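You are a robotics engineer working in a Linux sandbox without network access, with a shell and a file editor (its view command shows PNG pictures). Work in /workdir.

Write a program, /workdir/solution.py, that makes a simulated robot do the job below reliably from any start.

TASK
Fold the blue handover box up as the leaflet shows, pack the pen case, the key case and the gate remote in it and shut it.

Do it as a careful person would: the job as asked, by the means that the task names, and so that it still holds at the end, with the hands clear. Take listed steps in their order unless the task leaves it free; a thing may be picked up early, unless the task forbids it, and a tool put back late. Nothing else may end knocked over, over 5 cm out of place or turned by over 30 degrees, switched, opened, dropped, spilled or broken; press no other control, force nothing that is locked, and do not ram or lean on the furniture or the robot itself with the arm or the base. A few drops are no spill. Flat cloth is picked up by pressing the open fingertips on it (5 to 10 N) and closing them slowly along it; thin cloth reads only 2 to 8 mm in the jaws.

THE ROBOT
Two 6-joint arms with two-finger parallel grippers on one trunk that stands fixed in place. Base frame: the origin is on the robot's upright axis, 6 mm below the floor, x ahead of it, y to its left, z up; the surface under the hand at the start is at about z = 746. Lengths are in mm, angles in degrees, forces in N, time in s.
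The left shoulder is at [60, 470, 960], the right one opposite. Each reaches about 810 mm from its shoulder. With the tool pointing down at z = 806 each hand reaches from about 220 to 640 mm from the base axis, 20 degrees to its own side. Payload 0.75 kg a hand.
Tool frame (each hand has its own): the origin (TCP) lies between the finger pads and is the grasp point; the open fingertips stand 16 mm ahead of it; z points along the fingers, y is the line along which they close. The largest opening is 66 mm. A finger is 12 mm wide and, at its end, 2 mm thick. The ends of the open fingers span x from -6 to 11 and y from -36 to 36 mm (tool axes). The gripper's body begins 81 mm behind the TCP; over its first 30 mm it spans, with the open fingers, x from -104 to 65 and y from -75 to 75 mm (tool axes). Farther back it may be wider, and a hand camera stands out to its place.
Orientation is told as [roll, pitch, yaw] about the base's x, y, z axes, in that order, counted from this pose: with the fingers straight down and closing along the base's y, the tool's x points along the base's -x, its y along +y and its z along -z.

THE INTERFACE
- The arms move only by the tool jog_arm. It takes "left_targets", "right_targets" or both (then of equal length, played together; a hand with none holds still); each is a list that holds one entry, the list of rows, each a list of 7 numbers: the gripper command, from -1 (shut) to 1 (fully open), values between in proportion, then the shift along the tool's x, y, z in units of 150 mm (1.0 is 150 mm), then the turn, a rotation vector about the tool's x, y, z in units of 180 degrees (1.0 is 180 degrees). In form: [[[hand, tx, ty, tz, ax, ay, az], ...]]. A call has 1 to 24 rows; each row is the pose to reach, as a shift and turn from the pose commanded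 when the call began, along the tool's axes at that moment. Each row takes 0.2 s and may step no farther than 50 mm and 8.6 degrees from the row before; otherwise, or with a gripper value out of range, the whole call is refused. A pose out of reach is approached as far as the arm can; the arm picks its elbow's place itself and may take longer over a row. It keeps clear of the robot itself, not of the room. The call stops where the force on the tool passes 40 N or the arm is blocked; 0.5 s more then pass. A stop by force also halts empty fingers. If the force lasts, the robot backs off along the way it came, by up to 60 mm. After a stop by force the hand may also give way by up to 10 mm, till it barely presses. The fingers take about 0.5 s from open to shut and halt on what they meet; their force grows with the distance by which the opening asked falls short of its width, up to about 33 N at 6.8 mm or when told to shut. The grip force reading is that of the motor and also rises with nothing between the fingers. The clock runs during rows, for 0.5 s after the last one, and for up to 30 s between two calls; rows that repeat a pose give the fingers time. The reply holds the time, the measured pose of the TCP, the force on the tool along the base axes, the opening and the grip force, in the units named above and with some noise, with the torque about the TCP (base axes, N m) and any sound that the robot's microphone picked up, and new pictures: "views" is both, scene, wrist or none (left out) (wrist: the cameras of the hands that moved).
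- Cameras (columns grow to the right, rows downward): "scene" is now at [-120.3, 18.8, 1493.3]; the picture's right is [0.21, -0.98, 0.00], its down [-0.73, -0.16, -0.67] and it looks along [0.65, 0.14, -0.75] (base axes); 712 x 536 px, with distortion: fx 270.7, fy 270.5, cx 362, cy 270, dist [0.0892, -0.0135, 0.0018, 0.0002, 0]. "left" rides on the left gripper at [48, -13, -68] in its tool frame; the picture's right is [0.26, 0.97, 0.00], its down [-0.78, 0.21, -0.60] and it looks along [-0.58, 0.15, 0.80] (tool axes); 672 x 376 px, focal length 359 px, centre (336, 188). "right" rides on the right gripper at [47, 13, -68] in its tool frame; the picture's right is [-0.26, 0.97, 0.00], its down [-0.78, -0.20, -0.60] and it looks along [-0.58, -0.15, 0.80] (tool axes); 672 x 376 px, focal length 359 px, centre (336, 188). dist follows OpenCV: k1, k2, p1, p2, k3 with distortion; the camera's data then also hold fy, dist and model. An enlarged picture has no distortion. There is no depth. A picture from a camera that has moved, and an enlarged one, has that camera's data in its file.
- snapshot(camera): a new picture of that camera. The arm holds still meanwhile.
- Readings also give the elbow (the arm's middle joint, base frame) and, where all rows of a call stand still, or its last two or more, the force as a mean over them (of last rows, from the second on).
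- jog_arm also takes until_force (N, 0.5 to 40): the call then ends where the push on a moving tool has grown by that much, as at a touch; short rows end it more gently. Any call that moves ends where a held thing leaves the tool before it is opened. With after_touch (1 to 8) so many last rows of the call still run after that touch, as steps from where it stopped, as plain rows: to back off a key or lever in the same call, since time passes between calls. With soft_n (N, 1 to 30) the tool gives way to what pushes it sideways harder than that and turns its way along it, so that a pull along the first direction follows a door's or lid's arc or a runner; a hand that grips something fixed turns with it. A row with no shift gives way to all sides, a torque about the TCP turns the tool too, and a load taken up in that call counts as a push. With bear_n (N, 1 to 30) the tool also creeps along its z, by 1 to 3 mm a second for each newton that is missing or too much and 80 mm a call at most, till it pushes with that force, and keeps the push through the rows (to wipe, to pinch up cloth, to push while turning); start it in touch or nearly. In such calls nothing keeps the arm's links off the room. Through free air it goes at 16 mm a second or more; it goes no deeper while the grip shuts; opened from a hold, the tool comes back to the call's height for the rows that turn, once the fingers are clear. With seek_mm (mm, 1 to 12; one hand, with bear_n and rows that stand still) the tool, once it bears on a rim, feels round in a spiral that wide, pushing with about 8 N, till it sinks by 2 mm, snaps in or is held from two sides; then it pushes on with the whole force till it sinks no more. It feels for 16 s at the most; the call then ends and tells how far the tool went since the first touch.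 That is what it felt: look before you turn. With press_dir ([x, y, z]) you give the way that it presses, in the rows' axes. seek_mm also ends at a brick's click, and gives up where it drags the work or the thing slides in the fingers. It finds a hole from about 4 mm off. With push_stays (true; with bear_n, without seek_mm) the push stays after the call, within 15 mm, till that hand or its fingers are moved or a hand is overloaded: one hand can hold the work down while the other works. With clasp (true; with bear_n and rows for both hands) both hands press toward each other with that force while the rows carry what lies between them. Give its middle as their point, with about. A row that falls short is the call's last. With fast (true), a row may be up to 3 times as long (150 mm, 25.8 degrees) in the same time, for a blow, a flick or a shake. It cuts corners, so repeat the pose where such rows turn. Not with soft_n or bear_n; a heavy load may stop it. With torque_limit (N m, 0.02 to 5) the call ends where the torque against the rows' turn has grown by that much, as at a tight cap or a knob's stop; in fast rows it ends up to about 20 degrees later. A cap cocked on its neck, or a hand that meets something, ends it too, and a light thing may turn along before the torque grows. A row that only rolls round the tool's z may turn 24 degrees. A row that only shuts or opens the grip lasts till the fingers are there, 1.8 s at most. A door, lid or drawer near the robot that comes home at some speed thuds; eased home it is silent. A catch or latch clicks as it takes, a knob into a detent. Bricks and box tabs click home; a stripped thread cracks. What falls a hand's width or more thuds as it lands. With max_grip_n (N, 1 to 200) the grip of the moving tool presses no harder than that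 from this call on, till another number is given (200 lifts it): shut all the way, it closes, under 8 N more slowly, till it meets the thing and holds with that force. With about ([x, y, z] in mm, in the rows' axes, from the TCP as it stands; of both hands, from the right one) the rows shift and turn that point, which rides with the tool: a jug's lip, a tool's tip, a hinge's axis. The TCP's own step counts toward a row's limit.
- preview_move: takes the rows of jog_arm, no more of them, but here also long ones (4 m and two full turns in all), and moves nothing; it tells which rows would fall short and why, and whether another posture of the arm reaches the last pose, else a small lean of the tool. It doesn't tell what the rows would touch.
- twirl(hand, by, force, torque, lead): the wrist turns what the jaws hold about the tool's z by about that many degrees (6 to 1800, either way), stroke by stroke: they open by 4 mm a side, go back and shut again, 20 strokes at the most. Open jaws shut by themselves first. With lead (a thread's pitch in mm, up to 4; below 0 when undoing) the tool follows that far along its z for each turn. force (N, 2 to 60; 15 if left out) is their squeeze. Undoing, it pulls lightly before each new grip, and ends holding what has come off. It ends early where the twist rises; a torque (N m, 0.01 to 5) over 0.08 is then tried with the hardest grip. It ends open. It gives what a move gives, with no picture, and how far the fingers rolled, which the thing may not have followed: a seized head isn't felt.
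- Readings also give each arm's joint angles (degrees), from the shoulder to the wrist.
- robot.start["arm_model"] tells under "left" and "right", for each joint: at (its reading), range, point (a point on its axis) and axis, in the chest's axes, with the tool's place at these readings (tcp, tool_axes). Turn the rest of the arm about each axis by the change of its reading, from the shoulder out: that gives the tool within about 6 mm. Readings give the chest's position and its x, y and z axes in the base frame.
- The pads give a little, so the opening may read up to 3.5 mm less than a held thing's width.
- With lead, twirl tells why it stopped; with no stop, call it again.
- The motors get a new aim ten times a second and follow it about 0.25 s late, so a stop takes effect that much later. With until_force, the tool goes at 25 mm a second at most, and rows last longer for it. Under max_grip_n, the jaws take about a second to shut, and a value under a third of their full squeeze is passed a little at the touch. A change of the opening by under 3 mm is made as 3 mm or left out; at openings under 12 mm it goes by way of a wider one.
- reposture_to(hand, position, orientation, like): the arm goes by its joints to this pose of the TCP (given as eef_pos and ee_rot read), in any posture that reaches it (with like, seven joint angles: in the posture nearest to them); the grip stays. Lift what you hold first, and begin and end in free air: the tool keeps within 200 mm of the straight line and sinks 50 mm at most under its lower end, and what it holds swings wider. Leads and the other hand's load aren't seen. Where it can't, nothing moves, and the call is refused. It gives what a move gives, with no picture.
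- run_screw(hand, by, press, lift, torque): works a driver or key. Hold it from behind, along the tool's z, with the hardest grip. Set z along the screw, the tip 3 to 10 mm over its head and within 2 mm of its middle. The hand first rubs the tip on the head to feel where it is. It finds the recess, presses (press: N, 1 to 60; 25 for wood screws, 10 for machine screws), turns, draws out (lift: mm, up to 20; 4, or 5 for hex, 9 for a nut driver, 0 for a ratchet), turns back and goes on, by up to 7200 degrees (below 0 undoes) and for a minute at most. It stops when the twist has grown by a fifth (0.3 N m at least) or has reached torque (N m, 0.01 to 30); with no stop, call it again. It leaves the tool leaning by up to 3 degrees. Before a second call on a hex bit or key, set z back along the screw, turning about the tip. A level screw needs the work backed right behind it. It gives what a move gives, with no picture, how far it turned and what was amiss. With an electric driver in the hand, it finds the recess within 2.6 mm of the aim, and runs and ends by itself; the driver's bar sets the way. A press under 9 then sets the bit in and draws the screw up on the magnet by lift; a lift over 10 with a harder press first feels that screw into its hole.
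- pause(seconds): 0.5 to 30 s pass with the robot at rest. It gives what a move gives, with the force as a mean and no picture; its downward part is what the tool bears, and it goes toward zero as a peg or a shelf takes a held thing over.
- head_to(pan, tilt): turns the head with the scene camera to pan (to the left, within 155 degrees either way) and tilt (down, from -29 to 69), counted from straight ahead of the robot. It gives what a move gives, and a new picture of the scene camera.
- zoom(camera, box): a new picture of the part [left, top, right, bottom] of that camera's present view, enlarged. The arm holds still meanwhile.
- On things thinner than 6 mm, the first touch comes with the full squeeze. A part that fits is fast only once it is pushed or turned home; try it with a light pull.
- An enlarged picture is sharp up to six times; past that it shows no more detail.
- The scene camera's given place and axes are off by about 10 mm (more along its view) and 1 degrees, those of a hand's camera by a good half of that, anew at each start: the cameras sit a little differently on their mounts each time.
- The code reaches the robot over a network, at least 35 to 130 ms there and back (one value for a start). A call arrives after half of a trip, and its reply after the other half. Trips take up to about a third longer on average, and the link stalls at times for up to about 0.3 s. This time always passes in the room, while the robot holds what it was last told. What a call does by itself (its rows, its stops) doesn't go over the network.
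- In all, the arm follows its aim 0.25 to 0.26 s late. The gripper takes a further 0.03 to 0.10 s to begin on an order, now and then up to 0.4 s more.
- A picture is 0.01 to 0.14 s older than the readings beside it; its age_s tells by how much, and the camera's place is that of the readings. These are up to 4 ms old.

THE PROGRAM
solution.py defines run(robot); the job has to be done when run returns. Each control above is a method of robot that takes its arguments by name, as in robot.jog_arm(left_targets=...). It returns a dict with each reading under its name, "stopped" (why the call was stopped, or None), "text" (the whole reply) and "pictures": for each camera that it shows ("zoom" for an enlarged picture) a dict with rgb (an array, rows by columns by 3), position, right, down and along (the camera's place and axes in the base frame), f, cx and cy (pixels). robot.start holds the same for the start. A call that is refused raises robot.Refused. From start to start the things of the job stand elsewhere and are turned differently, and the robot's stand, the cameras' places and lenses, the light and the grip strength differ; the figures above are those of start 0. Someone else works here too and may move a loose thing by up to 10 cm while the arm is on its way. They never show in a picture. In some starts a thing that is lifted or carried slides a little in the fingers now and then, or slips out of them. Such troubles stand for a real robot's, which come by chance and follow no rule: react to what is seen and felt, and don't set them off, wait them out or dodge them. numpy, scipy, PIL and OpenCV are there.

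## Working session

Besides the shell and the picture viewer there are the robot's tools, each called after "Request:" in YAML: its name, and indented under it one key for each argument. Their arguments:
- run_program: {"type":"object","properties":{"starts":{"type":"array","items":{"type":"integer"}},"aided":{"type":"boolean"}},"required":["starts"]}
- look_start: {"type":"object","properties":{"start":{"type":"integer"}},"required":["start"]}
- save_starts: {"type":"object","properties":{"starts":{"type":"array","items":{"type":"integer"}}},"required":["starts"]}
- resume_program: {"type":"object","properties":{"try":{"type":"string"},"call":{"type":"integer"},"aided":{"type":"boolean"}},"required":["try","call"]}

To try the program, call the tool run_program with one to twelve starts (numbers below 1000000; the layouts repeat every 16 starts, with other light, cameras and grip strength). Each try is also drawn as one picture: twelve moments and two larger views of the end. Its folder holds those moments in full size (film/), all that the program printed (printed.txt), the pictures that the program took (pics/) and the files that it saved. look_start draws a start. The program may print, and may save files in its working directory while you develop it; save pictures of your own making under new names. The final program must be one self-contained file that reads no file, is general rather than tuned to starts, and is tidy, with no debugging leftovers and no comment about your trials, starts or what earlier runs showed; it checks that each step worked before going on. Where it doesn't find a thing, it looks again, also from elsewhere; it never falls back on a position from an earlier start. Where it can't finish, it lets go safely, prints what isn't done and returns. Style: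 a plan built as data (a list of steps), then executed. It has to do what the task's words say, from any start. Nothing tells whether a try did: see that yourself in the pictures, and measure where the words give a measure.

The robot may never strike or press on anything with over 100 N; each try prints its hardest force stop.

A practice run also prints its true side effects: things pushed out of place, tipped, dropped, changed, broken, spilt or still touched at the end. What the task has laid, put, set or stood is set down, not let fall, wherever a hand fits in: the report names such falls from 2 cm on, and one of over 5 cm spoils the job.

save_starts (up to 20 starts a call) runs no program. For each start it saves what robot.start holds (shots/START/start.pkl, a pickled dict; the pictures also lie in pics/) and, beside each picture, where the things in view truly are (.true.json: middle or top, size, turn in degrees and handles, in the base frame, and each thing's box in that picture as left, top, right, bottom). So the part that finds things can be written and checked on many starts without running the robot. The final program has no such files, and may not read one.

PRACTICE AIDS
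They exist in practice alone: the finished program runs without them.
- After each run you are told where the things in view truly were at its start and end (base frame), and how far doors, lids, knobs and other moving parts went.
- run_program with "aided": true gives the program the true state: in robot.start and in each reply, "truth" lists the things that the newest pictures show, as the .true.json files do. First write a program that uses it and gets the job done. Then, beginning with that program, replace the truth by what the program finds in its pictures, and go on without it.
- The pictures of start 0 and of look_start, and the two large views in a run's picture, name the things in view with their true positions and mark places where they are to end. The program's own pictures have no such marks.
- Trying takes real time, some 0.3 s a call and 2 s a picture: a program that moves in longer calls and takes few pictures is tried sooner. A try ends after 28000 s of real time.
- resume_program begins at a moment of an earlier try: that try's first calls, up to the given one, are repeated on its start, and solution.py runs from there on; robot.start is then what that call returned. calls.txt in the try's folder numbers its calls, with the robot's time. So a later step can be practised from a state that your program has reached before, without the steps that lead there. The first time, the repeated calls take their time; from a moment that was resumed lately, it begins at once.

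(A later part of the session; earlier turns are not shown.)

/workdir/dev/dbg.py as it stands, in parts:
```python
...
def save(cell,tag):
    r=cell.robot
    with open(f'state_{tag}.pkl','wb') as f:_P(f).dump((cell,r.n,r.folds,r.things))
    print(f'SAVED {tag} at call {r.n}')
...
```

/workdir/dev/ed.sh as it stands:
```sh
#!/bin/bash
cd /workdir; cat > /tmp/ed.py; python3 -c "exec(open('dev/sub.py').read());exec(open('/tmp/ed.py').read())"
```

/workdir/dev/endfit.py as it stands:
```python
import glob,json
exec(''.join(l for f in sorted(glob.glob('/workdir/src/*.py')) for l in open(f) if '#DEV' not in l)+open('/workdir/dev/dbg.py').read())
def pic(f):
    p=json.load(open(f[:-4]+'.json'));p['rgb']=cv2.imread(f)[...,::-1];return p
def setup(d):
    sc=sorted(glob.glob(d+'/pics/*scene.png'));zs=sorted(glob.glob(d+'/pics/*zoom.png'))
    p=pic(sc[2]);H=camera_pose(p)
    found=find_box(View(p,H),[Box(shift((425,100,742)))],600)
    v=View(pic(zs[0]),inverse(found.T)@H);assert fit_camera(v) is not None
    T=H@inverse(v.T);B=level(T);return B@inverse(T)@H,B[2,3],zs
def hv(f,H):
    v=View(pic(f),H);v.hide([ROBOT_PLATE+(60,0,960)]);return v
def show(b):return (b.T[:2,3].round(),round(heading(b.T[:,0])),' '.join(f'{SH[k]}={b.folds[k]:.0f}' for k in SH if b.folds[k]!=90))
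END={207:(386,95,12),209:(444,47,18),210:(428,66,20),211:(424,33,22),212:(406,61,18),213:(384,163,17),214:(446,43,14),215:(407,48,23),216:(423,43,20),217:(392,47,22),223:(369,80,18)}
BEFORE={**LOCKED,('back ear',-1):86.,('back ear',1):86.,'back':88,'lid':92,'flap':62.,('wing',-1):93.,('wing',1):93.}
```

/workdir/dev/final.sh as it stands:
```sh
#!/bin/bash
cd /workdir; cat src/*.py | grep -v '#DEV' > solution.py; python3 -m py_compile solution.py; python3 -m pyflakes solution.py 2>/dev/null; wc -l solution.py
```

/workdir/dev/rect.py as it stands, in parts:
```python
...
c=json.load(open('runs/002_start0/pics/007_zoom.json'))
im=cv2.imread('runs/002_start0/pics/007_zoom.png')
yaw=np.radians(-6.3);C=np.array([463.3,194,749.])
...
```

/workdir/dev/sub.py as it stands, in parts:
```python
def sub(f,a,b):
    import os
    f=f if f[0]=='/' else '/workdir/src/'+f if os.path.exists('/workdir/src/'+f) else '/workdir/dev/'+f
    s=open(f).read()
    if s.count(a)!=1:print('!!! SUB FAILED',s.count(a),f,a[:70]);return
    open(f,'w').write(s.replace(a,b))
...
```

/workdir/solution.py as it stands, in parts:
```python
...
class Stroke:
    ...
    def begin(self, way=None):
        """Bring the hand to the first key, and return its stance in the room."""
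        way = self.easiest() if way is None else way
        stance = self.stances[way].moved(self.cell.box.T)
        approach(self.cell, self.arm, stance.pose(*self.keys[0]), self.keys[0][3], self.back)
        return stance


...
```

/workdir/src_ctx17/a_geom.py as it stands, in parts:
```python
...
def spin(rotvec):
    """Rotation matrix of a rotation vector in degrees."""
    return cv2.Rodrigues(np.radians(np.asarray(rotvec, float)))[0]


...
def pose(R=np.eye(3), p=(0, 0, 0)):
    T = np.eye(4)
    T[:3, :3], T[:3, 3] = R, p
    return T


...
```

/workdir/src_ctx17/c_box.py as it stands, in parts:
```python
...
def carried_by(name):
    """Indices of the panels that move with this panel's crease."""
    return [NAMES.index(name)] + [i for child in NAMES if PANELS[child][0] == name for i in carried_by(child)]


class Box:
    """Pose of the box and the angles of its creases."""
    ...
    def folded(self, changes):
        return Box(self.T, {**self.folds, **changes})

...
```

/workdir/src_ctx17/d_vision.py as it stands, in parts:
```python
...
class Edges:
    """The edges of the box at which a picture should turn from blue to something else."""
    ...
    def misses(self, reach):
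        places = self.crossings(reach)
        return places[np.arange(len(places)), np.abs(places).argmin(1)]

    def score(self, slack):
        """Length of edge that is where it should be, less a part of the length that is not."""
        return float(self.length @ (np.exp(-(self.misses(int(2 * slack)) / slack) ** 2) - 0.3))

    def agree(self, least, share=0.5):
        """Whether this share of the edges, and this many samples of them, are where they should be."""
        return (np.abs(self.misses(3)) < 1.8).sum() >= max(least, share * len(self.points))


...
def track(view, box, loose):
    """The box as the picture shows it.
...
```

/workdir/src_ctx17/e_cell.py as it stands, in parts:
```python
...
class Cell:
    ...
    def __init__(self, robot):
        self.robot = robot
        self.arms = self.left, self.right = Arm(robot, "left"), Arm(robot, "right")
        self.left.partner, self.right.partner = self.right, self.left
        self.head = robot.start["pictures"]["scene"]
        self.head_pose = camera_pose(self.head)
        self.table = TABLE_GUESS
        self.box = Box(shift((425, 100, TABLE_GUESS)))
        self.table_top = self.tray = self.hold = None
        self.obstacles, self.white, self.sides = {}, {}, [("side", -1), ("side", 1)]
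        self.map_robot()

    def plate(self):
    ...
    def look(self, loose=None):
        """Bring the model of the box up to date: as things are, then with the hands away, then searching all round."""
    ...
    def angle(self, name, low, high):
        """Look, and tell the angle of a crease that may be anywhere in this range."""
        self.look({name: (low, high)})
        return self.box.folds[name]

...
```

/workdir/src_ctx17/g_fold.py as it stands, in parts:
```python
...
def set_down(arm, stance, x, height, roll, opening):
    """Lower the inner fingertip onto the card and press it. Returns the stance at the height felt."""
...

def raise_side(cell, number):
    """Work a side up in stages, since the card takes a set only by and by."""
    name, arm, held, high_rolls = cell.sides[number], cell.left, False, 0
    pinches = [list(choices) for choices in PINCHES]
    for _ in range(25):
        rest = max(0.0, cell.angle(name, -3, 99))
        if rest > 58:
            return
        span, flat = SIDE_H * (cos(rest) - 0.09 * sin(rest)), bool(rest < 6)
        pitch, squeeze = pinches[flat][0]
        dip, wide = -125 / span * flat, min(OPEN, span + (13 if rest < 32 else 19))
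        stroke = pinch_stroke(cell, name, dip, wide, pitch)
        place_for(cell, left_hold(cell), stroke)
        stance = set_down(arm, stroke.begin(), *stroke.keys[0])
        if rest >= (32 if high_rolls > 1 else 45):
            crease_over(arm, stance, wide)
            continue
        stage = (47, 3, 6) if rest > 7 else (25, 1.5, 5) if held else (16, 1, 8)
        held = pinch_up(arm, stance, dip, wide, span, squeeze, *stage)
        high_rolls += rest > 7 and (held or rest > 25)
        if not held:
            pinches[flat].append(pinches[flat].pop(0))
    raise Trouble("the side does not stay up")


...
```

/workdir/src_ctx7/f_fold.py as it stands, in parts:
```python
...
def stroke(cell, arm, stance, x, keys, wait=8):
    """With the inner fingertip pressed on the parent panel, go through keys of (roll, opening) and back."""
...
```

Request:
run_program:
  starts: [224,239,234,235,236,237,238,240,227,228,229,231]

```text
start 224: the program ran to its end; ended at 1621 s after 691 calls; force stops 0; side effects: none; picture: runs/113_start224/film.png
truly, at the start (base frame, mm): blue handover box middle [463.0, 194.0, 750.0], turned -6.0 degrees; pen case middle [538.0, -149.0, 764.0], turned -81.0 degrees; blue handover box inside top [464.0, 196.0, 752.0], turned -6.0 degrees; key case middle [408.0, -139.0, 764.0], turned -78.0 degrees; gate remote middle [477.0, -176.0, 763.0], turned -90.0 degrees; blue handover box left front ear middle [333.0, 103.0, 750.0], turned to -0.0 degrees (shut 90.0, open 0.0); blue handover box left side middle [344.0, 207.0, 750.0], turned to 0.0 degrees (shut 90.0, open 0.0); blue handover box front wall middle [452.0, 90.0, 750.0], turned to -0.0 degrees (shut 90.0, open 0.0); handover goods tray middle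 [475.0, -156.0, 754.0], turned -83.0 degrees; blue handover box wall top middle [449.0, 61.0, 750.0], turned to -0.0 degrees (shut 90.0, open 0.0); blue handover box left back ear middle [356.0, 311.0, 750.0], turned to 0.0 degrees (shut 90.0, open 0.0); blue handover box inner wall middle [446.0, 33.0, 750.0], turned to -0.0 degrees (shut 90.0, open 0.0); blue handover box back wall middle [475.0, 298.0, 750.0], turned to -0.0 degrees (shut 90.0, open 0.0); blue handover box right front ear middle [571.0, 77.0, 750.0], turned to -0.0 degrees (shut 90.0, open 0.0); blue handover box right side middle [582.0, 181.0, 750.0], turned to 0.0 degrees (shut 90.0, open 0.0); blue handover box left lid wing middle [377.0, 412.0, 750.0], turned to 0.0 degrees (shut 90.0, open 0.0)
truly, at the end (base frame, mm): blue handover box middle [409.0, 21.0, 750.0], turned 8.0 degrees; blue handover box inside top [409.0, 22.0, 752.0], turned 8.0 degrees; key case middle [374.0, -6.0, 762.0], turned -173.0 degrees
truly, parts that move: blue handover box left front ear turns from 90 (shut) to 0 (open) degrees: -0 at the start, -20.4 to 146.1 on the way, 89.6 at the end; blue handover box left side turns from 90 (shut) to 0 (open) degrees: 0 at the start, 0 to 145.1 on the way, 89.7 at the end; blue handover box front wall turns from 90 (shut) to 0 (open) degrees: -0 at the start, -0 to 90.4 on the way, 89.4 at the end; blue handover box wall top turns from 90 (shut) to 0 (open) degrees: -0 at the start, -0 to 96.5 on the way, 90.7 at the end; blue handover box left back ear turns from 90 (shut) to 0 (open) degrees: 0 at the start, -20.7 to 142.6 on the way, 89.5 at the end; blue handover box inner wall turns from 90 (shut) to 0 (open) degrees: -0 at the start, -0 to 107.1 on the way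, 88.5 at the end; blue handover box back wall turns from 90 (shut) to 0 (open) degrees: -0 at the start, -0.4 to 90.5 on the way, 87.7 at the end; blue handover box right front ear turns from 90 (shut) to 0 (open) degrees: -0 at the start, -17.9 to 141.5 on the way, 89.6 at the end
The box is folded, packed and shut.

start 239: the program ran to its end; ended at 335 s after 189 calls; force stops 0; side effects: none; picture: runs/113_start239/film.png
truly, at the start (base frame, mm): blue handover box middle [354.0, 232.0, 735.0], turned -18.0 degrees; pen case middle [461.0, -88.0, 749.0], turned -63.0 degrees; blue handover box inside top [355.0, 233.0, 737.0], turned -18.0 degrees; key case middle [335.0, -120.0, 749.0], turned -60.0 degrees; gate remote middle [412.0, -133.0, 748.0], turned -72.0 degrees; handover goods tray middle [403.0, -115.0, 739.0], turned -65.0 degrees; blue handover box right side middle [468.0, 195.0, 735.0], turned to 0.0 degrees (shut 90.0, open 0.0); blue handover box back wall middle [386.0, 331.0, 735.0], turned to -0.0 degrees (shut 90.0, open 0.0); blue handover box right back ear middle [500.0, 294.0, 735.0], turned to 0.0 degrees (shut 90.0, open 0.0); blue handover box front wall middle [322.0, 132.0, 735.0], turned to -0.0 degrees (shut 90.0, open 0.0); blue handover box right front ear middle [436.0, 95.0, 735.0], turned to -0.0 degrees (shut 90.0, open 0.0); blue handover box left side middle [240.0, 268.0, 735.0], turned to 0.0 degrees (shut 90.0, open 0.0); blue handover box wall top middle [314.0, 104.0, 735.0], turned to -0.0 degrees (shut 90.0, open 0.0); blue handover box left back ear middle [272.0, 367.0, 735.0], turned to 0.0 degrees (shut 90.0, open 0.0); blue handover box lid middle [417.0, 426.0, 735.0],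 turned to 0.0 degrees (shut 90.0, open 0.0); blue handover box inner wall middle [305.0, 77.0, 735.0], turned to -0.0 degrees (shut 90.0, open 0.0)
truly, at the end (base frame, mm): blue handover box middle [341.0, 202.0, 735.0], turned 4.0 degrees; pen case middle [461.0, -88.0, 749.0], turned -63.0 degrees; blue handover box inside top [341.0, 204.0, 737.0], turned 4.0 degrees; key case middle [335.0, -120.0, 749.0], turned -60.0 degrees; gate remote middle [412.0, -133.0, 748.0], turned -72.0 degrees; blue handover box lid flap middle [321.0, 501.0, 735.0], turned to 0.0 degrees (shut 90.0, open 0.0); blue handover box lid middle [327.0, 406.0, 735.0], turned to 0.0 degrees (shut 90.0, open 0.0); blue handover box left lid wing middle [218.0, 402.0, 735.0], turned to 0.2 degrees (shut 90.0, open 0.0); blue handover box right lid wing middle [436.0, 416.0, 735.0], turned to 0.1 degrees (shut 90.0, open 0.0); blue handover box right back ear middle [433.0, 312.0, 760.0], turned to -7.6 degrees (shut 90.0, open 0.0); blue handover box back wall middle [334.0, 307.0, 735.0], turned to -0.0 degrees (shut 90.0, open 0.0); blue handover box left back ear middle [215.0, 298.0, 735.0], turned to 0.2 degrees (shut 90.0, open 0.0)
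truly, parts that move: blue handover box right side turns from 90 (shut) to 0 (open) degrees: 0 at the start, 0 to 144.5 on the way, 85.9 at the end; blue handover box back wall turns from 90 (shut) to 0 (open) degrees: -0 at the start, -0.1 to 0.2 on the way, -0 at the end; blue handover box right back ear turns from 90 (shut) to 0 (open) degrees: 0 at the start, -19.1 to 0 on the way, -7.6 at the end; blue handover box front wall turns from 90 (shut) to 0 (open) degrees: -0 at the start, -0 to 0.2 on the way, 0 at the end; blue handover box right front ear turns from 90 (shut) to 0 (open) degrees: -0 at the start, -18.8 to -0 on the way, -7.3 at the end; blue handover box left side turns from 90 (shut) to 0 (open) degrees: 0 at the start, 0 to 0.3 on the way, 0.3 at the end; blue handover box wall top turns from 90 (shut) to 0 (open) degrees: -0 at the start, -0 to -0 on the way, 0 at the end; blue handover box left back ear turns from 90 (shut) to 0 (open) degrees: 0 at the start, 0 to 0.2 on the way, 0.2 at the end
While trying to crease the second side well: the left hand cannot get at the box
While trying to crease the second side well: the left hand cannot get at the box
While trying to crease the second side well: the box does not look as it should
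While trying to crease the second side well: the box does not look as it should
While trying to crease the second side well: the box does not look as it should
While trying to crease the second side well: the box does not look as it should
While trying to crease the second side well: the box does not look as it should
While trying to crease the second side well: the box does not look as it should
Not done: crease the second side well; turn in the left back ear; turn in the left front ear; turn in the right front ear; turn in the right back ear; set the right side upright again; raise the front wall; crease the front wall's top; roll the inner wall over into its slots; square the left back ear; square the right back ear; raise the back wall; fold in the lid's left wing; crease the left wing well; fold in the lid's right wing; crease the right wing well; fold in the lid's flap; pack the pen case; pack the key case; pack the gate remote; draw nearer and pack what lay too far off; see that all three lie in the box; shut the lid

start 234: the program ran to its end; ended at 1678 s after 760 calls; force stops 0; side effects: none; picture: runs/113_start234/film.png
truly, at the start (base frame, mm): blue handover box middle [404.0, 202.0, 745.0], turned 51.0 degrees; pen case middle [583.0, -99.0, 758.0], turned -70.0 degrees; blue handover box inside top [402.0, 203.0, 746.0], turned 51.0 degrees; key case middle [454.0, -114.0, 758.0], turned -67.0 degrees; gate remote middle [529.0, -137.0, 757.0], turned -79.0 degrees; blue handover box back wall middle [322.0, 268.0, 745.0], turned to -0.0 degrees (shut 90.0, open 0.0); blue handover box right side middle [479.0, 295.0, 745.0], turned to -0.0 degrees (shut 90.0, open 0.0); blue handover box right back ear middle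 [398.0, 360.0, 745.0], turned to 0.0 degrees (shut 90.0, open 0.0); blue handover box left front ear middle [410.0, 43.0, 745.0], turned to -0.0 degrees (shut 90.0, open 0.0); blue handover box front wall middle [485.0, 136.0, 745.0], turned to -0.0 degrees (shut 90.0, open 0.0); blue handover box left side middle [328.0, 109.0, 745.0], turned to 0.0 degrees (shut 90.0, open 0.0); blue handover box left back ear middle [248.0, 175.0, 745.0], turned to 0.0 degrees (shut 90.0, open 0.0); handover goods tray middle [522.0, -118.0, 748.0], turned -72.0 degrees; blue handover box lid middle [245.0, 330.0, 745.0], turned to -0.0 degrees (shut 90.0, open 0.0); blue handover box right front ear middle [561.0, 229.0, 745.0], turned to -0.0 degrees (shut 90.0, open 0.0); blue handover box wall top middle [508.0, 118.0, 745.0], turned to -0.0 degrees (shut 90.0, open 0.0)
truly, at the end (base frame, mm): blue handover box middle [408.0, 45.0, 745.0], turned 19.0 degrees; pen case middle [401.0, 70.0, 756.0], turned -160.0 degrees; gate remote middle [458.0, 35.0, 755.0], turned -161.0 degrees
truly, parts that move: blue handover box back wall turns from 90 (shut) to 0 (open) degrees: -0 at the start, -0.1 to 90.5 on the way, 87.7 at the end; blue handover box right side turns from 90 (shut) to 0 (open) degrees: -0 at the start, -0 to 144.9 on the way, 89.7 at the end; blue handover box right back ear turns from 90 (shut) to 0 (open) degrees: 0 at the start, -20.3 to 140.9 on the way, 89.5 at the end; blue handover box left front ear turns from 90 (shut) to 0 (open) degrees: -0 at the start, -19.8 to 144.9 on the way, 89.6 at the end; blue handover box front wall turns from 90 (shut) to 0 (open) degrees: -0 at the start, -0 to 90.3 on the way, 89.4 at the end; blue handover box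 left side turns from 90 (shut) to 0 (open) degrees: 0 at the start, 0 to 144.9 on the way, 89.7 at the end; blue handover box left back ear turns from 90 (shut) to 0 (open) degrees: 0 at the start, -20.1 to 148.5 on the way, 89.5 at the end; blue handover box lid turns from 90 (shut) to 0 (open) degrees: -0 at the start, -2.1 to 94.8 on the way, 94.8 at the end
The box is folded, packed and shut.

start 235: the program ran to its end; ended at 1892 s after 873 calls; force stops 2, the hardest at 43 N; side effects: none; picture: runs/113_start235/film.png
truly, at the start (base frame, mm): blue handover box middle [479.0, 88.0, 741.0], turned 5.0 degrees; pen case middle [532.0, -244.0, 754.0], turned -76.0 degrees; blue handover box inside top [479.0, 89.0, 742.0], turned 5.0 degrees; key case middle [402.0, -246.0, 754.0], turned -73.0 degrees; gate remote middle [474.0, -277.0, 753.0], turned -85.0 degrees; blue handover box left side middle [360.0, 77.0, 741.0], turned to 0.0 degrees (shut 90.0, open 0.0); blue handover box left back ear middle [351.0, 181.0, 741.0], turned to 0.0 degrees (shut 90.0, open 0.0); handover goods tray middle [469.0, -257.0, 744.0], turned -78.0 degrees; blue handover box left front ear middle [369.0, -27.0, 741.0], turned to -0.0 degrees (shut 90.0, open 0.0); blue handover box left lid wing middle [352.0, 285.0, 741.0], turned to 0.0 degrees (shut 90.0, open 0.0); blue handover box back wall middle [470.0, 192.0, 741.0], turned to -0.0 degrees (shut 90.0, open 0.0); blue handover box front wall middle [488.0, -17.0, 741.0], turned to -0.0 degrees (shut 90.0, open 0.0); blue handover box inner wall middle [493.0, -74.0, 741.0], turned to -0.0 degrees (shut 90.0, open 0.0); blue handover box wall top middle [491.0, -45.0, 741.0], turned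 to -0.0 degrees (shut 90.0, open 0.0); blue handover box lid middle [461.0, 291.0, 741.0], turned to 0.0 degrees (shut 90.0, open 0.0); blue handover box right side middle [598.0, 98.0, 741.0], turned to 0.0 degrees (shut 90.0, open 0.0)
truly, at the end (base frame, mm): blue handover box middle [399.0, 79.0, 741.0], turned 17.0 degrees; pen case middle [394.0, 108.0, 752.0], turned -162.0 degrees; blue handover box inside top [399.0, 80.0, 742.0], turned 17.0 degrees; key case middle [374.0, 47.0, 752.0], turned -165.0 degrees; gate remote middle [449.0, 68.0, 751.0], turned -163.0 degrees; handover goods tray middle [469.0, -257.0, 744.0], turned -78.0 degrees
truly, parts that move: blue handover box left side turns from 90 (shut) to 0 (open) degrees: 0 at the start, 0 to 144.7 on the way, 89.7 at the end; blue handover box left back ear turns from 90 (shut) to 0 (open) degrees: 0 at the start, -19.6 to 147.5 on the way, 89.5 at the end; blue handover box left front ear turns from 90 (shut) to 0 (open) degrees: -0 at the start, -19.3 to 144.1 on the way, 89.6 at the end; blue handover box left lid wing turns from 90 (shut) to 0 (open) degrees: 0 at the start, -0.1 to 160 on the way, 94.8 at the end; blue handover box back wall turns from 90 (shut) to 0 (open) degrees: -0 at the start, -2.2 to 90.5 on the way, 88.1 at the end; blue handover box front wall turns from 90 (shut) to 0 (open) degrees: -0 at the start, -0 to 90.5 on the way, 89.4 at the end; blue handover box inner wall turns from 90 (shut) to 0 (open) degrees: -0 at the start, -0 to 104 on the way, 88.4 at the end; blue handover box wall top turns from 90 (shut) to 0 (open) degrees: -0 at the start, -0 to 94.5 on the way, 90.8 at the end
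While trying to raise the first side: the left arm was stopped
While trying to raise the second side: the left arm was stopped
The box is folded, packed and shut.

start 236: the program ran to its end; ended at 1853 s after 870 calls; force stops 1, the hardest at 40 N; side effects: none; picture: runs/113_start236/film.png
truly, at the start (base frame, mm): blue handover box middle [351.0, 93.0, 736.0], turned 25.0 degrees; pen case middle [484.0, -251.0, 749.0], turned 86.0 degrees; blue handover box inside top [350.0, 95.0, 737.0], turned 25.0 degrees; key case middle [609.0, -288.0, 749.0], turned 89.0 degrees; gate remote middle [550.0, -237.0, 748.0], turned 77.0 degrees; blue handover box front wall middle [395.0, -2.0, 736.0], turned to -0.0 degrees (shut 90.0, open 0.0); blue handover box wall top middle [407.0, -28.0, 736.0], turned to -0.0 degrees (shut 90.0, open 0.0); blue handover box left side middle [242.0, 43.0, 736.0], turned to -0.0 degrees (shut 90.0, open 0.0); blue handover box left front ear middle [286.0, -52.0, 736.0], turned to -0.0 degrees (shut 90.0, open 0.0); blue handover box inner wall middle [418.0, -54.0, 736.0], turned to -0.0 degrees (shut 90.0, open 0.0); handover goods tray middle [548.0, -257.0, 739.0], turned 84.0 degrees; blue handover box right side middle [460.0, 143.0, 736.0], turned to -0.0 degrees (shut 90.0, open 0.0); blue handover box back wall middle [308.0, 189.0, 736.0], turned to -0.0 degrees (shut 90.0, open 0.0); blue handover box right front ear middle [503.0, 47.0, 736.0], turned to -0.0 degrees (shut 90.0, open 0.0); blue handover box right back ear middle [417.0, 238.0, 736.0], turned to 0.0 degrees (shut 90.0, open 0.0); blue handover box lid middle [266.0, 279.0, 736.0], turned to -0.0 degrees (shut 90.0,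 open 0.0)
truly, at the end (base frame, mm): blue handover box middle [419.0, 24.0, 736.0], turned 24.0 degrees; pen case middle [407.0, 51.0, 747.0], turned 25.0 degrees; blue handover box inside top [418.0, 25.0, 737.0], turned 24.0 degrees; key case middle [395.0, -14.0, 747.0], turned 23.0 degrees; gate remote middle [470.0, 19.0, 746.0], turned 24.0 degrees
truly, parts that move: blue handover box front wall turns from 90 (shut) to 0 (open) degrees: -0 at the start, -0 to 90.4 on the way, 89.5 at the end; blue handover box wall top turns from 90 (shut) to 0 (open) degrees: -0 at the start, -0 to 97.4 on the way, 93.8 at the end; blue handover box left side turns from 90 (shut) to 0 (open) degrees: -0 at the start, -0 to 144.6 on the way, 89.7 at the end; blue handover box left front ear turns from 90 (shut) to 0 (open) degrees: -0 at the start, -18.9 to 134 on the way, 89.6 at the end; blue handover box inner wall turns from 90 (shut) to 0 (open) degrees: -0 at the start, -0 to 109.3 on the way, 85.3 at the end; blue handover box right side turns from 90 (shut) to 0 (open) degrees: -0 at the start, -0 to 144.2 on the way, 89.7 at the end; blue handover box back wall turns from 90 (shut) to 0 (open) degrees: -0 at the start, -0.9 to 90.5 on the way, 87.7 at the end; blue handover box right front ear turns from 90 (shut) to 0 (open) degrees: -0 at the start, -18.1 to 141.5 on the way, 89.6 at the end
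While trying to raise the second side: the left arm was stopped
The box is folded, packed and shut.

start 237: the program ran to its end; ended at 1817 s after 834 calls; force stops 0; side effects: none; picture: runs/113_start237/film.png
truly, at the start (base frame, mm): blue handover box middle [387.0, 195.0, 737.0], turned -12.0 degrees; pen case middle [330.0, -173.0, 750.0], turned 79.0 degrees; blue handover box inside top [387.0, 196.0, 738.0], turned -12.0 degrees; key case middle [450.0, -225.0, 750.0], turned 82.0 degrees; gate remote middle [397.0, -167.0, 749.0], turned 70.0 degrees; blue handover box front wall middle [365.0, 92.0, 737.0], turned to -0.0 degrees (shut 90.0, open 0.0); blue handover box wall top middle [360.0, 64.0, 737.0], turned to -0.0 degrees (shut 90.0, open 0.0); blue handover box left front ear middle [248.0, 116.0, 737.0], turned to -0.0 degrees (shut 90.0, open 0.0); blue handover box inner wall middle [354.0, 36.0, 737.0], turned to -0.0 degrees (shut 90.0, open 0.0); blue handover box left side middle [269.0, 219.0, 737.0], turned to -0.0 degrees (shut 90.0, open 0.0); handover goods tray middle [393.0, -187.0, 740.0], turned 77.0 degrees; blue handover box right front ear middle [483.0, 68.0, 737.0], turned to -0.0 degrees (shut 90.0, open 0.0); blue handover box right side middle [504.0, 170.0, 737.0], turned to 0.0 degrees (shut 90.0, open 0.0); blue handover box back wall middle [408.0, 297.0, 737.0], turned to -0.0 degrees (shut 90.0, open 0.0); blue handover box left back ear middle [291.0, 321.0, 737.0], turned to 0.0 degrees (shut 90.0, open 0.0); blue handover box right back ear middle [525.0, 273.0, 737.0], turned to 0.0 degrees (shut 90.0, open 0.0)
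truly, at the end (base frame, mm): blue handover box middle [421.0, 11.0, 737.0], turned -4.0 degrees; pen case middle [420.0, 43.0, 748.0], turned -3.0 degrees
truly, parts that move: blue handover box front wall turns from 90 (shut) to 0 (open) degrees: -0 at the start, -0 to 90.4 on the way, 89.4 at the end; blue handover box wall top turns from 90 (shut) to 0 (open) degrees: -0 at the start, -0 to 94 on the way, 86.3 at the end; blue handover box left front ear turns from 90 (shut) to 0 (open) degrees: -0 at the start, -18.7 to 136.5 on the way, 89.6 at the end; blue handover box inner wall turns from 90 (shut) to 0 (open) degrees: -0 at the start, -0 to 109.1 on the way, 92.9 at the end; blue handover box left side turns from 90 (shut) to 0 (open) degrees: -0 at the start, -0 to 144.5 on the way, 89.7 at the end; blue handover box right front ear turns from 90 (shut) to 0 (open) degrees: -0 at the start, -20.2 to 140.5 on the way, 89.6 at the end; blue handover box right side turns from 90 (shut) to 0 (open) degrees: 0 at the start, 0 to 145 on the way, 89.7 at the end; blue handover box back wall turns from 90 (shut) to 0 (open) degrees: -0 at the start, -0.3 to 90.5 on the way, 87.8 at the end
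The box is folded, packed and shut.

start 238: the program ran to its end; ended at 1848 s after 849 calls; force stops 3, the hardest at 40 N; side effects: none; picture: runs/113_start238/film.png
truly, at the start (base frame, mm): blue handover box middle [413.0, 20.0, 748.0], turned -37.0 degrees; pen case middle [399.0, -366.0, 762.0], turned -100.0 degrees; blue handover box inside top [414.0, 22.0, 750.0], turned -37.0 degrees; key case middle [278.0, -316.0, 762.0], turned -97.0 degrees; gate remote middle [332.0, -373.0, 761.0], turned -109.0 degrees; handover goods tray middle [336.0, -353.0, 752.0], turned -102.0 degrees; blue handover box left front ear middle [255.0, 8.0, 748.0], turned to -0.0 degrees (shut 90.0, open 0.0); blue handover box front wall middle [350.0, -63.0, 748.0], turned to -0.0 degrees (shut 90.0, open 0.0); blue handover box left side middle [317.0, 92.0, 748.0], turned to 0.0 degrees (shut 90.0, open 0.0); blue handover box wall top middle [333.0, -87.0, 748.0], turned to -0.0 degrees (shut 90.0, open 0.0); blue handover box inner wall middle [316.0, -109.0, 748.0], turned to 0.0 degrees (shut 90.0, open 0.0); blue handover box left back ear middle [380.0, 176.0, 748.0], turned to 0.0 degrees (shut 90.0, open 0.0); blue handover box right front ear middle [446.0, -135.0, 748.0], turned to -0.0 degrees (shut 90.0, open 0.0); blue handover box back wall middle [476.0, 104.0, 748.0], turned to -0.0 degrees (shut 90.0, open 0.0); blue handover box right side middle [509.0, -51.0, 748.0], turned to 0.0 degrees (shut 90.0, open 0.0); blue handover box right back ear middle [571.0, 32.0, 748.0], turned to 0.0 degrees (shut 90.0, open 0.0)
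truly, at the end (base frame, mm): blue handover box middle [433.0, 59.0, 748.0], turned 28.0 degrees; blue handover box inside top [432.0, 61.0, 750.0], turned 28.0 degrees; key case middle [409.0, 18.0, 760.0], turned 28.0 degrees; handover goods tray middle [336.0, -353.0, 752.0], turned -102.0 degrees
truly, parts that move: blue handover box left front ear turns from 90 (shut) to 0 (open) degrees: -0 at the start, -16.6 to 145.9 on the way, 89.6 at the end; blue handover box front wall turns from 90 (shut) to 0 (open) degrees: -0 at the start, -0 to 90.4 on the way, 89.5 at the end; blue handover box left side turns from 90 (shut) to 0 (open) degrees: 0 at the start, 0 to 143.6 on the way, 89.7 at the end; blue handover box wall top turns from 90 (shut) to 0 (open) degrees: -0 at the start, -0 to 102 on the way, 92.8 at the end; blue handover box inner wall turns from 90 (shut) to 0 (open) degrees: 0 at the start, 0 to 102.1 on the way, 86.4 at the end; blue handover box left back ear turns from 90 (shut) to 0 (open) degrees: 0 at the start, -16.9 to 142.9 on the way, 89.5 at the end; blue handover box right front ear turns from 90 (shut) to 0 (open) degrees: -0 at the start, -18.1 to 142.1 on the way, 89.6 at the end; blue handover box back wall turns from 90 (shut) to 0 (open) degrees: -0 at the start, -1.1 to 90.5 on the way, 87.7 at the end
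While trying to raise the first side: the left arm was stopped
While trying to raise the first side: the left arm was stopped
While trying to raise the first side: the left arm was stopped
The box is folded, packed and shut.

start 240: the program ran to its end; ended at 1716 s after 734 calls; force stops 0; side effects: none; picture: runs/113_start240/film.png
truly, at the start (base frame, mm): blue handover box middle [463.0, 194.0, 736.0], turned -6.0 degrees; pen case middle [538.0, -149.0, 749.0], turned -81.0 degrees; blue handover box inside top [464.0, 196.0, 737.0], turned -6.0 degrees; key case middle [408.0, -139.0, 749.0], turned -78.0 degrees; gate remote middle [477.0, -176.0, 748.0], turned -90.0 degrees; blue handover box left front ear middle [333.0, 103.0, 736.0], turned to -0.0 degrees (shut 90.0, open 0.0); blue handover box left side middle [344.0, 207.0, 736.0], turned to 0.0 degrees (shut 90.0, open 0.0); blue handover box front wall middle [452.0, 90.0, 736.0], turned to -0.0 degrees (shut 90.0, open 0.0); blue handover box wall top middle [449.0, 61.0, 736.0], turned to -0.0 degrees (shut 90.0, open 0.0); handover goods tray middle [475.0, -156.0, 739.0], turned -83.0 degrees; blue handover box inner wall middle [446.0, 33.0, 736.0], turned to -0.0 degrees (shut 90.0, open 0.0); blue handover box left back ear middle [356.0, 311.0, 736.0], turned to 0.0 degrees (shut 90.0, open 0.0); blue handover box right front ear middle [571.0, 77.0, 736.0], turned to -0.0 degrees (shut 90.0, open 0.0); blue handover box back wall middle [475.0, 298.0, 736.0], turned to -0.0 degrees (shut 90.0, open 0.0); blue handover box right side middle [582.0, 181.0, 736.0], turned to 0.0 degrees (shut 90.0, open 0.0); blue handover box left lid wing middle [377.0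, 412.0, 736.0], turned to 0.0 degrees (shut 90.0, open 0.0)
truly, at the end (base frame, mm): blue handover box middle [441.0, 60.0, 736.0], turned 15.0 degrees; pen case middle [438.0, 90.0, 747.0], turned -166.0 degrees; blue handover box inside top [441.0, 62.0, 737.0], turned 15.0 degrees; key case middle [411.0, 27.0, 747.0], turned -166.0 degrees
truly, parts that move: blue handover box left front ear turns from 90 (shut) to 0 (open) degrees: -0 at the start, -20.6 to 135.6 on the way, 89.6 at the end; blue handover box left side turns from 90 (shut) to 0 (open) degrees: 0 at the start, 0 to 145.2 on the way, 89.7 at the end; blue handover box front wall turns from 90 (shut) to 0 (open) degrees: -0 at the start, -0 to 90.4 on the way, 89.5 at the end; blue handover box wall top turns from 90 (shut) to 0 (open) degrees: -0 at the start, -0 to 96.7 on the way, 93.2 at the end; blue handover box inner wall turns from 90 (shut) to 0 (open) degrees: -0 at the start, -0 to 106.8 on the way, 85.9 at the end; blue handover box left back ear turns from 90 (shut) to 0 (open) degrees: 0 at the start, -20.9 to 144.2 on the way, 89.5 at the end; blue handover box right front ear turns from 90 (shut) to 0 (open) degrees: -0 at the start, -20 to 142.2 on the way, 89.6 at the end; blue handover box back wall turns from 90 (shut) to 0 (open) degrees: -0 at the start, -0.6 to 90.5 on the way, 87.7 at the end
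The box is folded, packed and shut.

start 227: the program ran to its end; ended at 1876 s after 883 calls; force stops 1, the hardest at 40 N; side effects: none; picture: runs/113_start227/film.png
truly, at the start (base frame, mm): blue handover box middle [413.0, 125.0, 742.0], turned 26.0 degrees; pen case middle [497.0, -225.0, 755.0], turned -88.0 degrees; blue handover box inside top [412.0, 127.0, 743.0], turned 26.0 degrees; key case middle [369.0, -201.0, 755.0], turned -85.0 degrees; gate remote middle [433.0, -246.0, 754.0], turned -97.0 degrees; handover goods tray middle [433.0, -226.0, 745.0], turned -90.0 degrees; blue handover box left side middle [305.0, 72.0, 742.0], turned to 0.0 degrees (shut 90.0, open 0.0); blue handover box left back ear middle [259.0, 165.0, 742.0], turned to 0.0 degrees (shut 90.0, open 0.0); blue handover box back wall middle [366.0, 219.0, 742.0], turned to -0.0 degrees (shut 90.0, open 0.0); blue handover box left front ear middle [352.0, -22.0, 742.0], turned to -0.0 degrees (shut 90.0, open 0.0); blue handover box left lid wing middle [223.0, 262.0, 742.0], turned to 0.0 degrees (shut 90.0, open 0.0); blue handover box front wall middle [459.0, 31.0, 742.0], turned to -0.0 degrees (shut 90.0, open 0.0); blue handover box lid middle [322.0, 308.0, 742.0], turned to -0.0 degrees (shut 90.0, open 0.0); blue handover box inner wall middle [485.0, -20.0, 742.0], turned to -0.0 degrees (shut 90.0, open 0.0); blue handover box wall top middle [472.0, 5.0, 742.0], turned to -0.0 degrees (shut 90.0, open 0.0); blue handover box right side middle [520.0, 178.0, 742.0], turned to -0.0 degrees (shut 90.0, open 0.0)
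truly, at the end (base frame, mm): blue handover box middle [404.0, 36.0, 742.0], turned 21.0 degrees; blue handover box inside top [404.0, 37.0, 743.0], turned 21.0 degrees; key case middle [382.0, 0.0, 753.0], turned -159.0 degrees; gate remote middle [456.0, 28.0, 752.0], turned -158.0 degrees
truly, parts that move: blue handover box left side turns from 90 (shut) to 0 (open) degrees: 0 at the start, 0 to 146.3 on the way, 89.7 at the end; blue handover box left back ear turns from 90 (shut) to 0 (open) degrees: 0 at the start, -23.6 to 143 on the way, 89.5 at the end; blue handover box back wall turns from 90 (shut) to 0 (open) degrees: -0 at the start, -0.7 to 90.5 on the way, 87.7 at the end; blue handover box left front ear turns from 90 (shut) to 0 (open) degrees: -0 at the start, -23.3 to 142.7 on the way, 89.6 at the end; blue handover box left lid wing turns from 90 (shut) to 0 (open) degrees: 0 at the start, -2.8 to 161.7 on the way, 95.6 at the end; blue handover box front wall turns from 90 (shut) to 0 (open) degrees: -0 at the start, -0 to 90.4 on the way, 89.5 at the end; blue handover box lid turns from 90 (shut) to 0 (open) degrees: -0 at the start, -2 to 94.8 on the way, 94.8 at the end; blue handover box inner wall turns from 90 (shut) to 0 (open) degrees: -0 at the start, -0 to 108.4 on the way, 85.1 at the end
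While trying to raise the first side: the left arm was stopped
While trying to crease the first side well: the box was moved
While trying to pack the gate remote: the gate remote is not in the hand
While trying to pack the gate remote: the gate remote is not in the hand
The box is folded, packed and shut.

start 228: the program ran to its end; ended at 1711 s after 743 calls; force stops 0; side effects: none; picture: runs/113_start228/film.png
truly, at the start (base frame, mm): blue handover box middle [433.0, 88.0, 748.0], turned -2.0 degrees; pen case middle [443.0, -246.0, 761.0], turned -86.0 degrees; blue handover box inside top [433.0, 89.0, 749.0], turned -2.0 degrees; key case middle [314.0, -226.0, 761.0], turned -83.0 degrees; gate remote middle [380.0, -268.0, 760.0], turned -95.0 degrees; handover goods tray middle [379.0, -248.0, 751.0], turned -88.0 degrees; blue handover box left side middle [313.0, 91.0, 748.0], turned to 0.0 degrees (shut 90.0, open 0.0); blue handover box left back ear middle [316.0, 195.0, 748.0], turned to 0.0 degrees (shut 90.0, open 0.0); blue handover box back wall middle [436.0, 192.0, 748.0], turned to -0.0 degrees (shut 90.0, open 0.0); blue handover box left front ear middle [310.0, -14.0, 748.0], turned to -0.0 degrees (shut 90.0, open 0.0); blue handover box front wall middle [430.0, -17.0, 748.0], turned to -0.0 degrees (shut 90.0, open 0.0); blue handover box wall top middle [429.0, -46.0, 748.0], turned to -0.0 degrees (shut 90.0, open 0.0); blue handover box left lid wing middle [330.0, 298.0, 748.0], turned to 0.0 degrees (shut 90.0, open 0.0); blue handover box inner wall middle [428.0, -74.0, 748.0], turned to -0.0 degrees (shut 90.0, open 0.0); blue handover box lid middle [439.0, 292.0, 748.0], turned to 0.0 degrees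 (shut 90.0, open 0.0); blue handover box right side middle [552.0, 84.0, 748.0], turned to 0.0 degrees (shut 90.0, open 0.0)
truly, at the end (base frame, mm): blue handover box middle [416.0, 58.0, 748.0], turned 21.0 degrees; pen case middle [408.0, 84.0, 759.0], turned -159.0 degrees; blue handover box inside top [416.0, 59.0, 749.0], turned 21.0 degrees; key case middle [390.0, 21.0, 759.0], turned -159.0 degrees; handover goods tray middle [379.0, -248.0, 751.0], turned -88.0 degrees
truly, parts that move: blue handover box left side turns from 90 (shut) to 0 (open) degrees: 0 at the start, 0 to 145.8 on the way, 89.7 at the end; blue handover box left back ear turns from 90 (shut) to 0 (open) degrees: 0 at the start, -22.5 to 146.7 on the way, 89.5 at the end; blue handover box back wall turns from 90 (shut) to 0 (open) degrees: -0 at the start, -0.3 to 90.5 on the way, 87.8 at the end; blue handover box left front ear turns from 90 (shut) to 0 (open) degrees: -0 at the start, -22.2 to 133.2 on the way, 89.6 at the end; blue handover box front wall turns from 90 (shut) to 0 (open) degrees: -0 at the start, -0.1 to 90.4 on the way, 89.4 at the end; blue handover box wall top turns from 90 (shut) to 0 (open) degrees: -0 at the start, -0 to 95.3 on the way, 91 at the end; blue handover box left lid wing turns from 90 (shut) to 0 (open) degrees: 0 at the start, 0 to 152.2 on the way, 88.9 at the end; blue handover box inner wall turns from 90 (shut) to 0 (open) degrees: -0 at the start, -0 to 108.2 on the way, 88.3 at the end
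The box is folded, packed and shut.

start 229: the program ran to its end; ended at 1870 s after 834 calls; force stops 1, the hardest at 40 N; side effects: none; picture: runs/113_start229/film.png
truly, at the start (base frame, mm): blue handover box middle [545.0, 211.0, 744.0], turned 8.0 degrees; pen case middle [556.0, -149.0, 757.0], turned -84.0 degrees; blue handover box inside top [545.0, 212.0, 745.0], turned 8.0 degrees; key case middle [426.0, -133.0, 757.0], turned -81.0 degrees; gate remote middle [493.0, -173.0, 756.0], turned -93.0 degrees; blue handover box left side middle [427.0, 194.0, 744.0], turned to 0.0 degrees (shut 90.0, open 0.0); blue handover box left back ear middle [413.0, 297.0, 744.0], turned to 0.0 degrees (shut 90.0, open 0.0); blue handover box left front ear middle [442.0, 90.0, 744.0], turned to -0.0 degrees (shut 90.0, open 0.0); blue handover box back wall middle [531.0, 314.0, 744.0], turned to -0.0 degrees (shut 90.0, open 0.0); blue handover box front wall middle [560.0, 107.0, 744.0], turned to -0.0 degrees (shut 90.0, open 0.0); blue handover box left lid wing middle [409.0, 401.0, 744.0], turned to 0.0 degrees (shut 90.0, open 0.0); blue handover box wall top middle [564.0, 78.0, 744.0], turned to -0.0 degrees (shut 90.0, open 0.0); blue handover box inner wall middle [568.0, 50.0, 744.0], turned to -0.0 degrees (shut 90.0, open 0.0); handover goods tray middle [492.0, -153.0, 747.0], turned -86.0 degrees; blue handover box lid middle [517.0, 413.0, 744.0], turned to 0.0 degrees (shut 90.0, open 0.0); blue handover box right side middle [664.0, 227.0, 744.0], turned to 0.0 degrees (shut 90.0, open 0.0)
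truly, at the end (base frame, mm): blue handover box middle [442.0, 68.0, 744.0], turned 15.0 degrees; blue handover box inside top [441.0, 70.0, 745.0], turned 15.0 degrees
truly, parts that move: blue handover box left side turns from 90 (shut) to 0 (open) degrees: 0 at the start, 0 to 144.8 on the way, 89.7 at the end; blue handover box left back ear turns from 90 (shut) to 0 (open) degrees: 0 at the start, -19.7 to 143.4 on the way, 89.5 at the end; blue handover box left front ear turns from 90 (shut) to 0 (open) degrees: -0 at the start, -19.4 to 136.8 on the way, 89.6 at the end; blue handover box back wall turns from 90 (shut) to 0 (open) degrees: -0 at the start, -0.3 to 90.5 on the way, 87.7 at the end; blue handover box front wall turns from 90 (shut) to 0 (open) degrees: -0 at the start, -0 to 90.5 on the way, 89.5 at the end; blue handover box left lid wing turns from 90 (shut) to 0 (open) degrees: 0 at the start, -2.3 to 163.1 on the way, 95.7 at the end; blue handover box wall top turns from 90 (shut) to 0 (open) degrees: -0 at the start, -0 to 97.3 on the way, 93.8 at the end; blue handover box inner wall turns from 90 (shut) to 0 (open) degrees: -0 at the start, -0 to 104.8 on the way, 85.4 at the end
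While trying to raise the second side: the left arm was stopped
While trying to pack the pen case: the pen case is not in the hand
The box is folded, packed and shut.

start 231: the program ran to its end; ended at 1775 s after 788 calls; force stops 0; side effects: none; picture: runs/113_start231/film.png
truly, at the start (base frame, mm): blue handover box middle [399.0, 16.0, 737.0], turned 0.0 degrees; pen case middle [455.0, -321.0, 750.0], turned -85.0 degrees; blue handover box inside top [399.0, 17.0, 738.0], turned 0.0 degrees; key case middle [326.0, -301.0, 750.0], turned -82.0 degrees; gate remote middle [392.0, -343.0, 749.0], turned -94.0 degrees; handover goods tray middle [391.0, -323.0, 740.0], turned -87.0 degrees; blue handover box left side middle [279.0, 15.0, 737.0], turned to 0.0 degrees (shut 90.0, open 0.0); blue handover box left front ear middle [280.0, -90.0, 737.0], turned to -0.0 degrees (shut 90.0, open 0.0); blue handover box left back ear middle [278.0, 119.0, 737.0], turned to 0.0 degrees (shut 90.0, open 0.0); blue handover box front wall middle [400.0, -89.0, 737.0], turned to -0.0 degrees (shut 90.0, open 0.0); blue handover box wall top middle [400.0, -118.0, 737.0], turned to -0.0 degrees (shut 90.0, open 0.0); blue handover box back wall middle [398.0, 120.0, 737.0], turned to -0.0 degrees (shut 90.0, open 0.0); blue handover box inner wall middle [400.0, -147.0, 737.0], turned to -0.0 degrees (shut 90.0, open 0.0); blue handover box left lid wing middle [288.0, 222.0, 737.0], turned to 0.0 degrees (shut 90.0, open 0.0); blue handover box right side middle [518.0, 17.0, 737.0], turned to 0.0 degrees (shut 90.0, open 0.0); blue handover box right front ear middle [519.0, -88.0, 737.0], turned to -0.0 degrees (shut 90.0, open 0.0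)
truly, at the end (base frame, mm): blue handover box middle [417.0, 24.0, 737.0], turned 24.0 degrees; blue handover box inside top [416.0, 25.0, 738.0], turned 24.0 degrees; handover goods tray middle [391.0, -323.0, 740.0], turned -87.0 degrees
truly, parts that move: blue handover box left side turns from 90 (shut) to 0 (open) degrees: 0 at the start, 0 to 144.4 on the way, 89.7 at the end; blue handover box left front ear turns from 90 (shut) to 0 (open) degrees: -0 at the start, -18.5 to 145.9 on the way, 89.6 at the end; blue handover box left back ear turns from 90 (shut) to 0 (open) degrees: 0 at the start, -18.8 to 145.8 on the way, 89.5 at the end; blue handover box front wall turns from 90 (shut) to 0 (open) degrees: -0 at the start, -0 to 90.4 on the way, 89.4 at the end; blue handover box wall top turns from 90 (shut) to 0 (open) degrees: -0 at the start, -0 to 96 on the way, 90.9 at the end; blue handover box back wall turns from 90 (shut) to 0 (open) degrees: -0 at the start, -0.5 to 90.5 on the way, 87.7 at the end; blue handover box inner wall turns from 90 (shut) to 0 (open) degrees: -0 at the start, -0 to 106.7 on the way, 88.3 at the end; blue handover box left lid wing turns from 90 (shut) to 0 (open) degrees: 0 at the start, -4 to 162.1 on the way, 96.1 at the end
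The box is folded, packed and shut.
```

```bash
cd /workdir; cat > dev/ends.py <<'E'
import sys,glob
from PIL import Image,ImageDraw
ims=[]
for d in sorted(glob.glob(f'runs/{sys.argv[1]}_*')):
    zs=sorted(glob.glob(d+'/pics/*zoom*.png'),key=lambda f:int(f.split('/')[-1].split('_')[0]))
    n=[int(f.split('/')[-1].split('_')[0]) for f in zs]
    k=max([i for i in range(4,len(n)) if n[i]-n[i-4]==4 and i<len(n)-1])
    for f in (zs[k],zs[-1]):
        im=Image.open(f).convert('RGB');im.thumbnail((220,170));ImageDraw.Draw(im).text((3,3),d.split('start')[1],fill=(255,255,0));ims.append(im)
W=Image.new('RGB',(6*220,(len(ims)+5)//6*170))
for i,im in enumerate(ims):W.paste(im,(i%6*220,i//6*170))
W.save('/tmp/ends.png')
E
python3 dev/ends.py 113; ls runs/113_start239/pics | grep 'zoom.png' | tail -32 | tr '\n' ' ' | sed 's/_zoom.png//g'
```

```text
139 153 154 158 167 170 187 188 190 192 193 194 195 196 197 198 200 201 202 204 205 206 208 209 210 212 213 214 216 217 218 220 
```

View /tmp/ends.png

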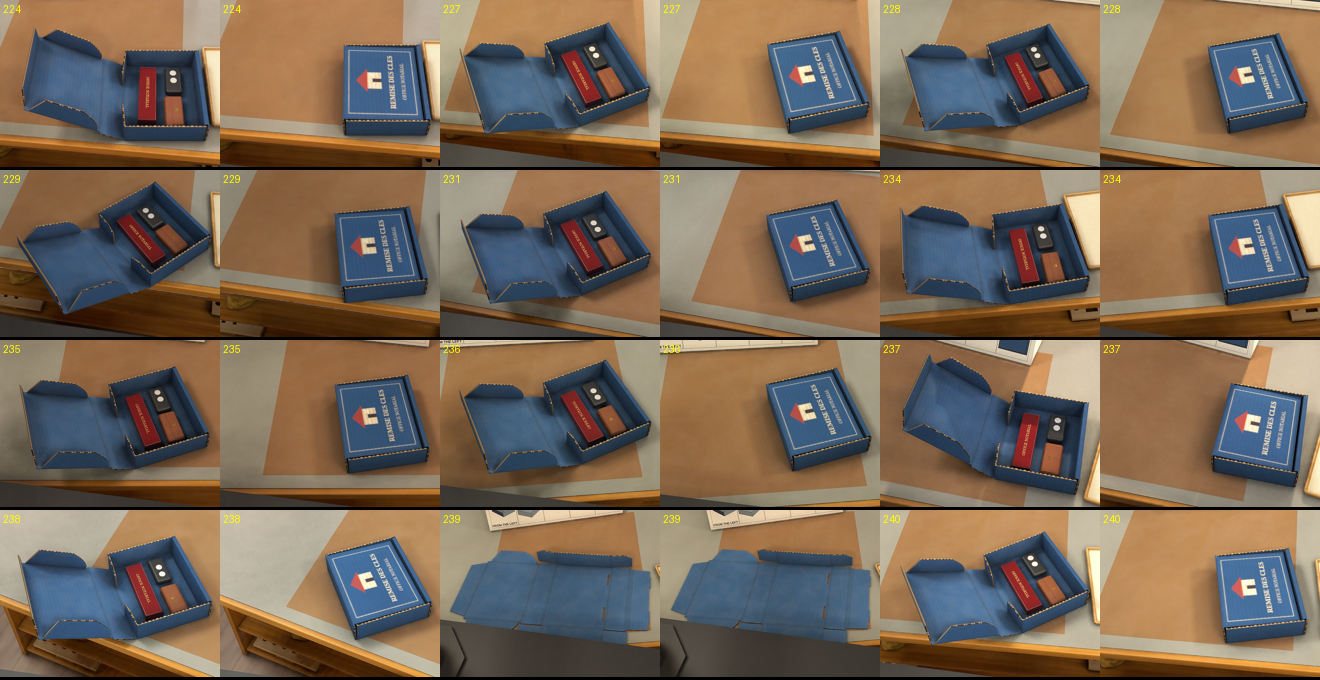

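```bash
cd /workdir && cat > /tmp/t.py <<'E'
exec(open('/workdir/dev/endfit.py').read())
H,z,zs=setup('runs/113_start239');v=hv(zs[-1],H)
b=Box(pose(spin(Z*4),(341,202,z))).folded({('side',1):86.,('back ear',1):-8.,('front ear',1):-8.})
b=track(v,b,{});k=('side',-1);print(*show(b)[:2],Edges(v,b).agree(110))
for hi in (99,48,24):
    t=track(v,b,{k:(-3,hi)});e=Edges(v,t,carried_by(k));print(hi,round(t.folds[k]),(np.abs(e.misses(3))<1.8).sum(),len(e.points))
print([(a,round(Edges(v,b.folded({k:a}),carried_by(k)).score(4))) for a in range(0,80,6)])
E
python3 /tmp/t.py
```

```text
[336. 207.] 4 True
99 -3 0 0
48 -3 0 0
24 -3 0 0
[(0, 0), (6, 0), (12, 0), (18, 0), (24, 0), (30, 0), (36, 0), (42, 0), (48, 0), (54, 0), (60, 0), (66, 0), (72, -2), (78, -17)]
```

```bash
cd /workdir && bash dev/ed.sh <<'E'
sub('e_cell.py','''        self.obstacles, self.white, self.sides = {}, {}, [("side", -1), ("side", 1)]
''','''        self.obstacles, self.white, self.sides = {}, {}, [("side", -1), ("side", 1)]
        self.lifts = dict.fromkeys(self.sides, 0)
''')
sub('g_fold.py','''def raise_side(cell, number):''','''def side_angle(cell, name):
    """The robot's plate may hide a low side, so it is sought no higher than its lifts so far can have brought it."""
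    highest = min(99, 25 * cell.lifts[name])
    cell.look({name: (-3, highest)} if highest else {})
    return max(0.0, cell.box.folds[name])


def raise_side(cell, number):''')
sub('g_fold.py','''        rest = max(0.0, cell.angle(name, -3, 99))
''','''        rest = side_angle(cell, name)
''')
sub('g_fold.py','''        stance = set_down(arm, stroke.begin(), *stroke.keys[0])
        if rest >=''','''        stance = set_down(arm, stroke.begin(), *stroke.keys[0])
        cell.lifts[name] += 1
        if rest >=''')
E
bash dev/final.sh && cp solution.py final_v4.py && diff final_v3.py solution.py | grep -c '^[<>]'
```

```text
2256 solution.py
11
```

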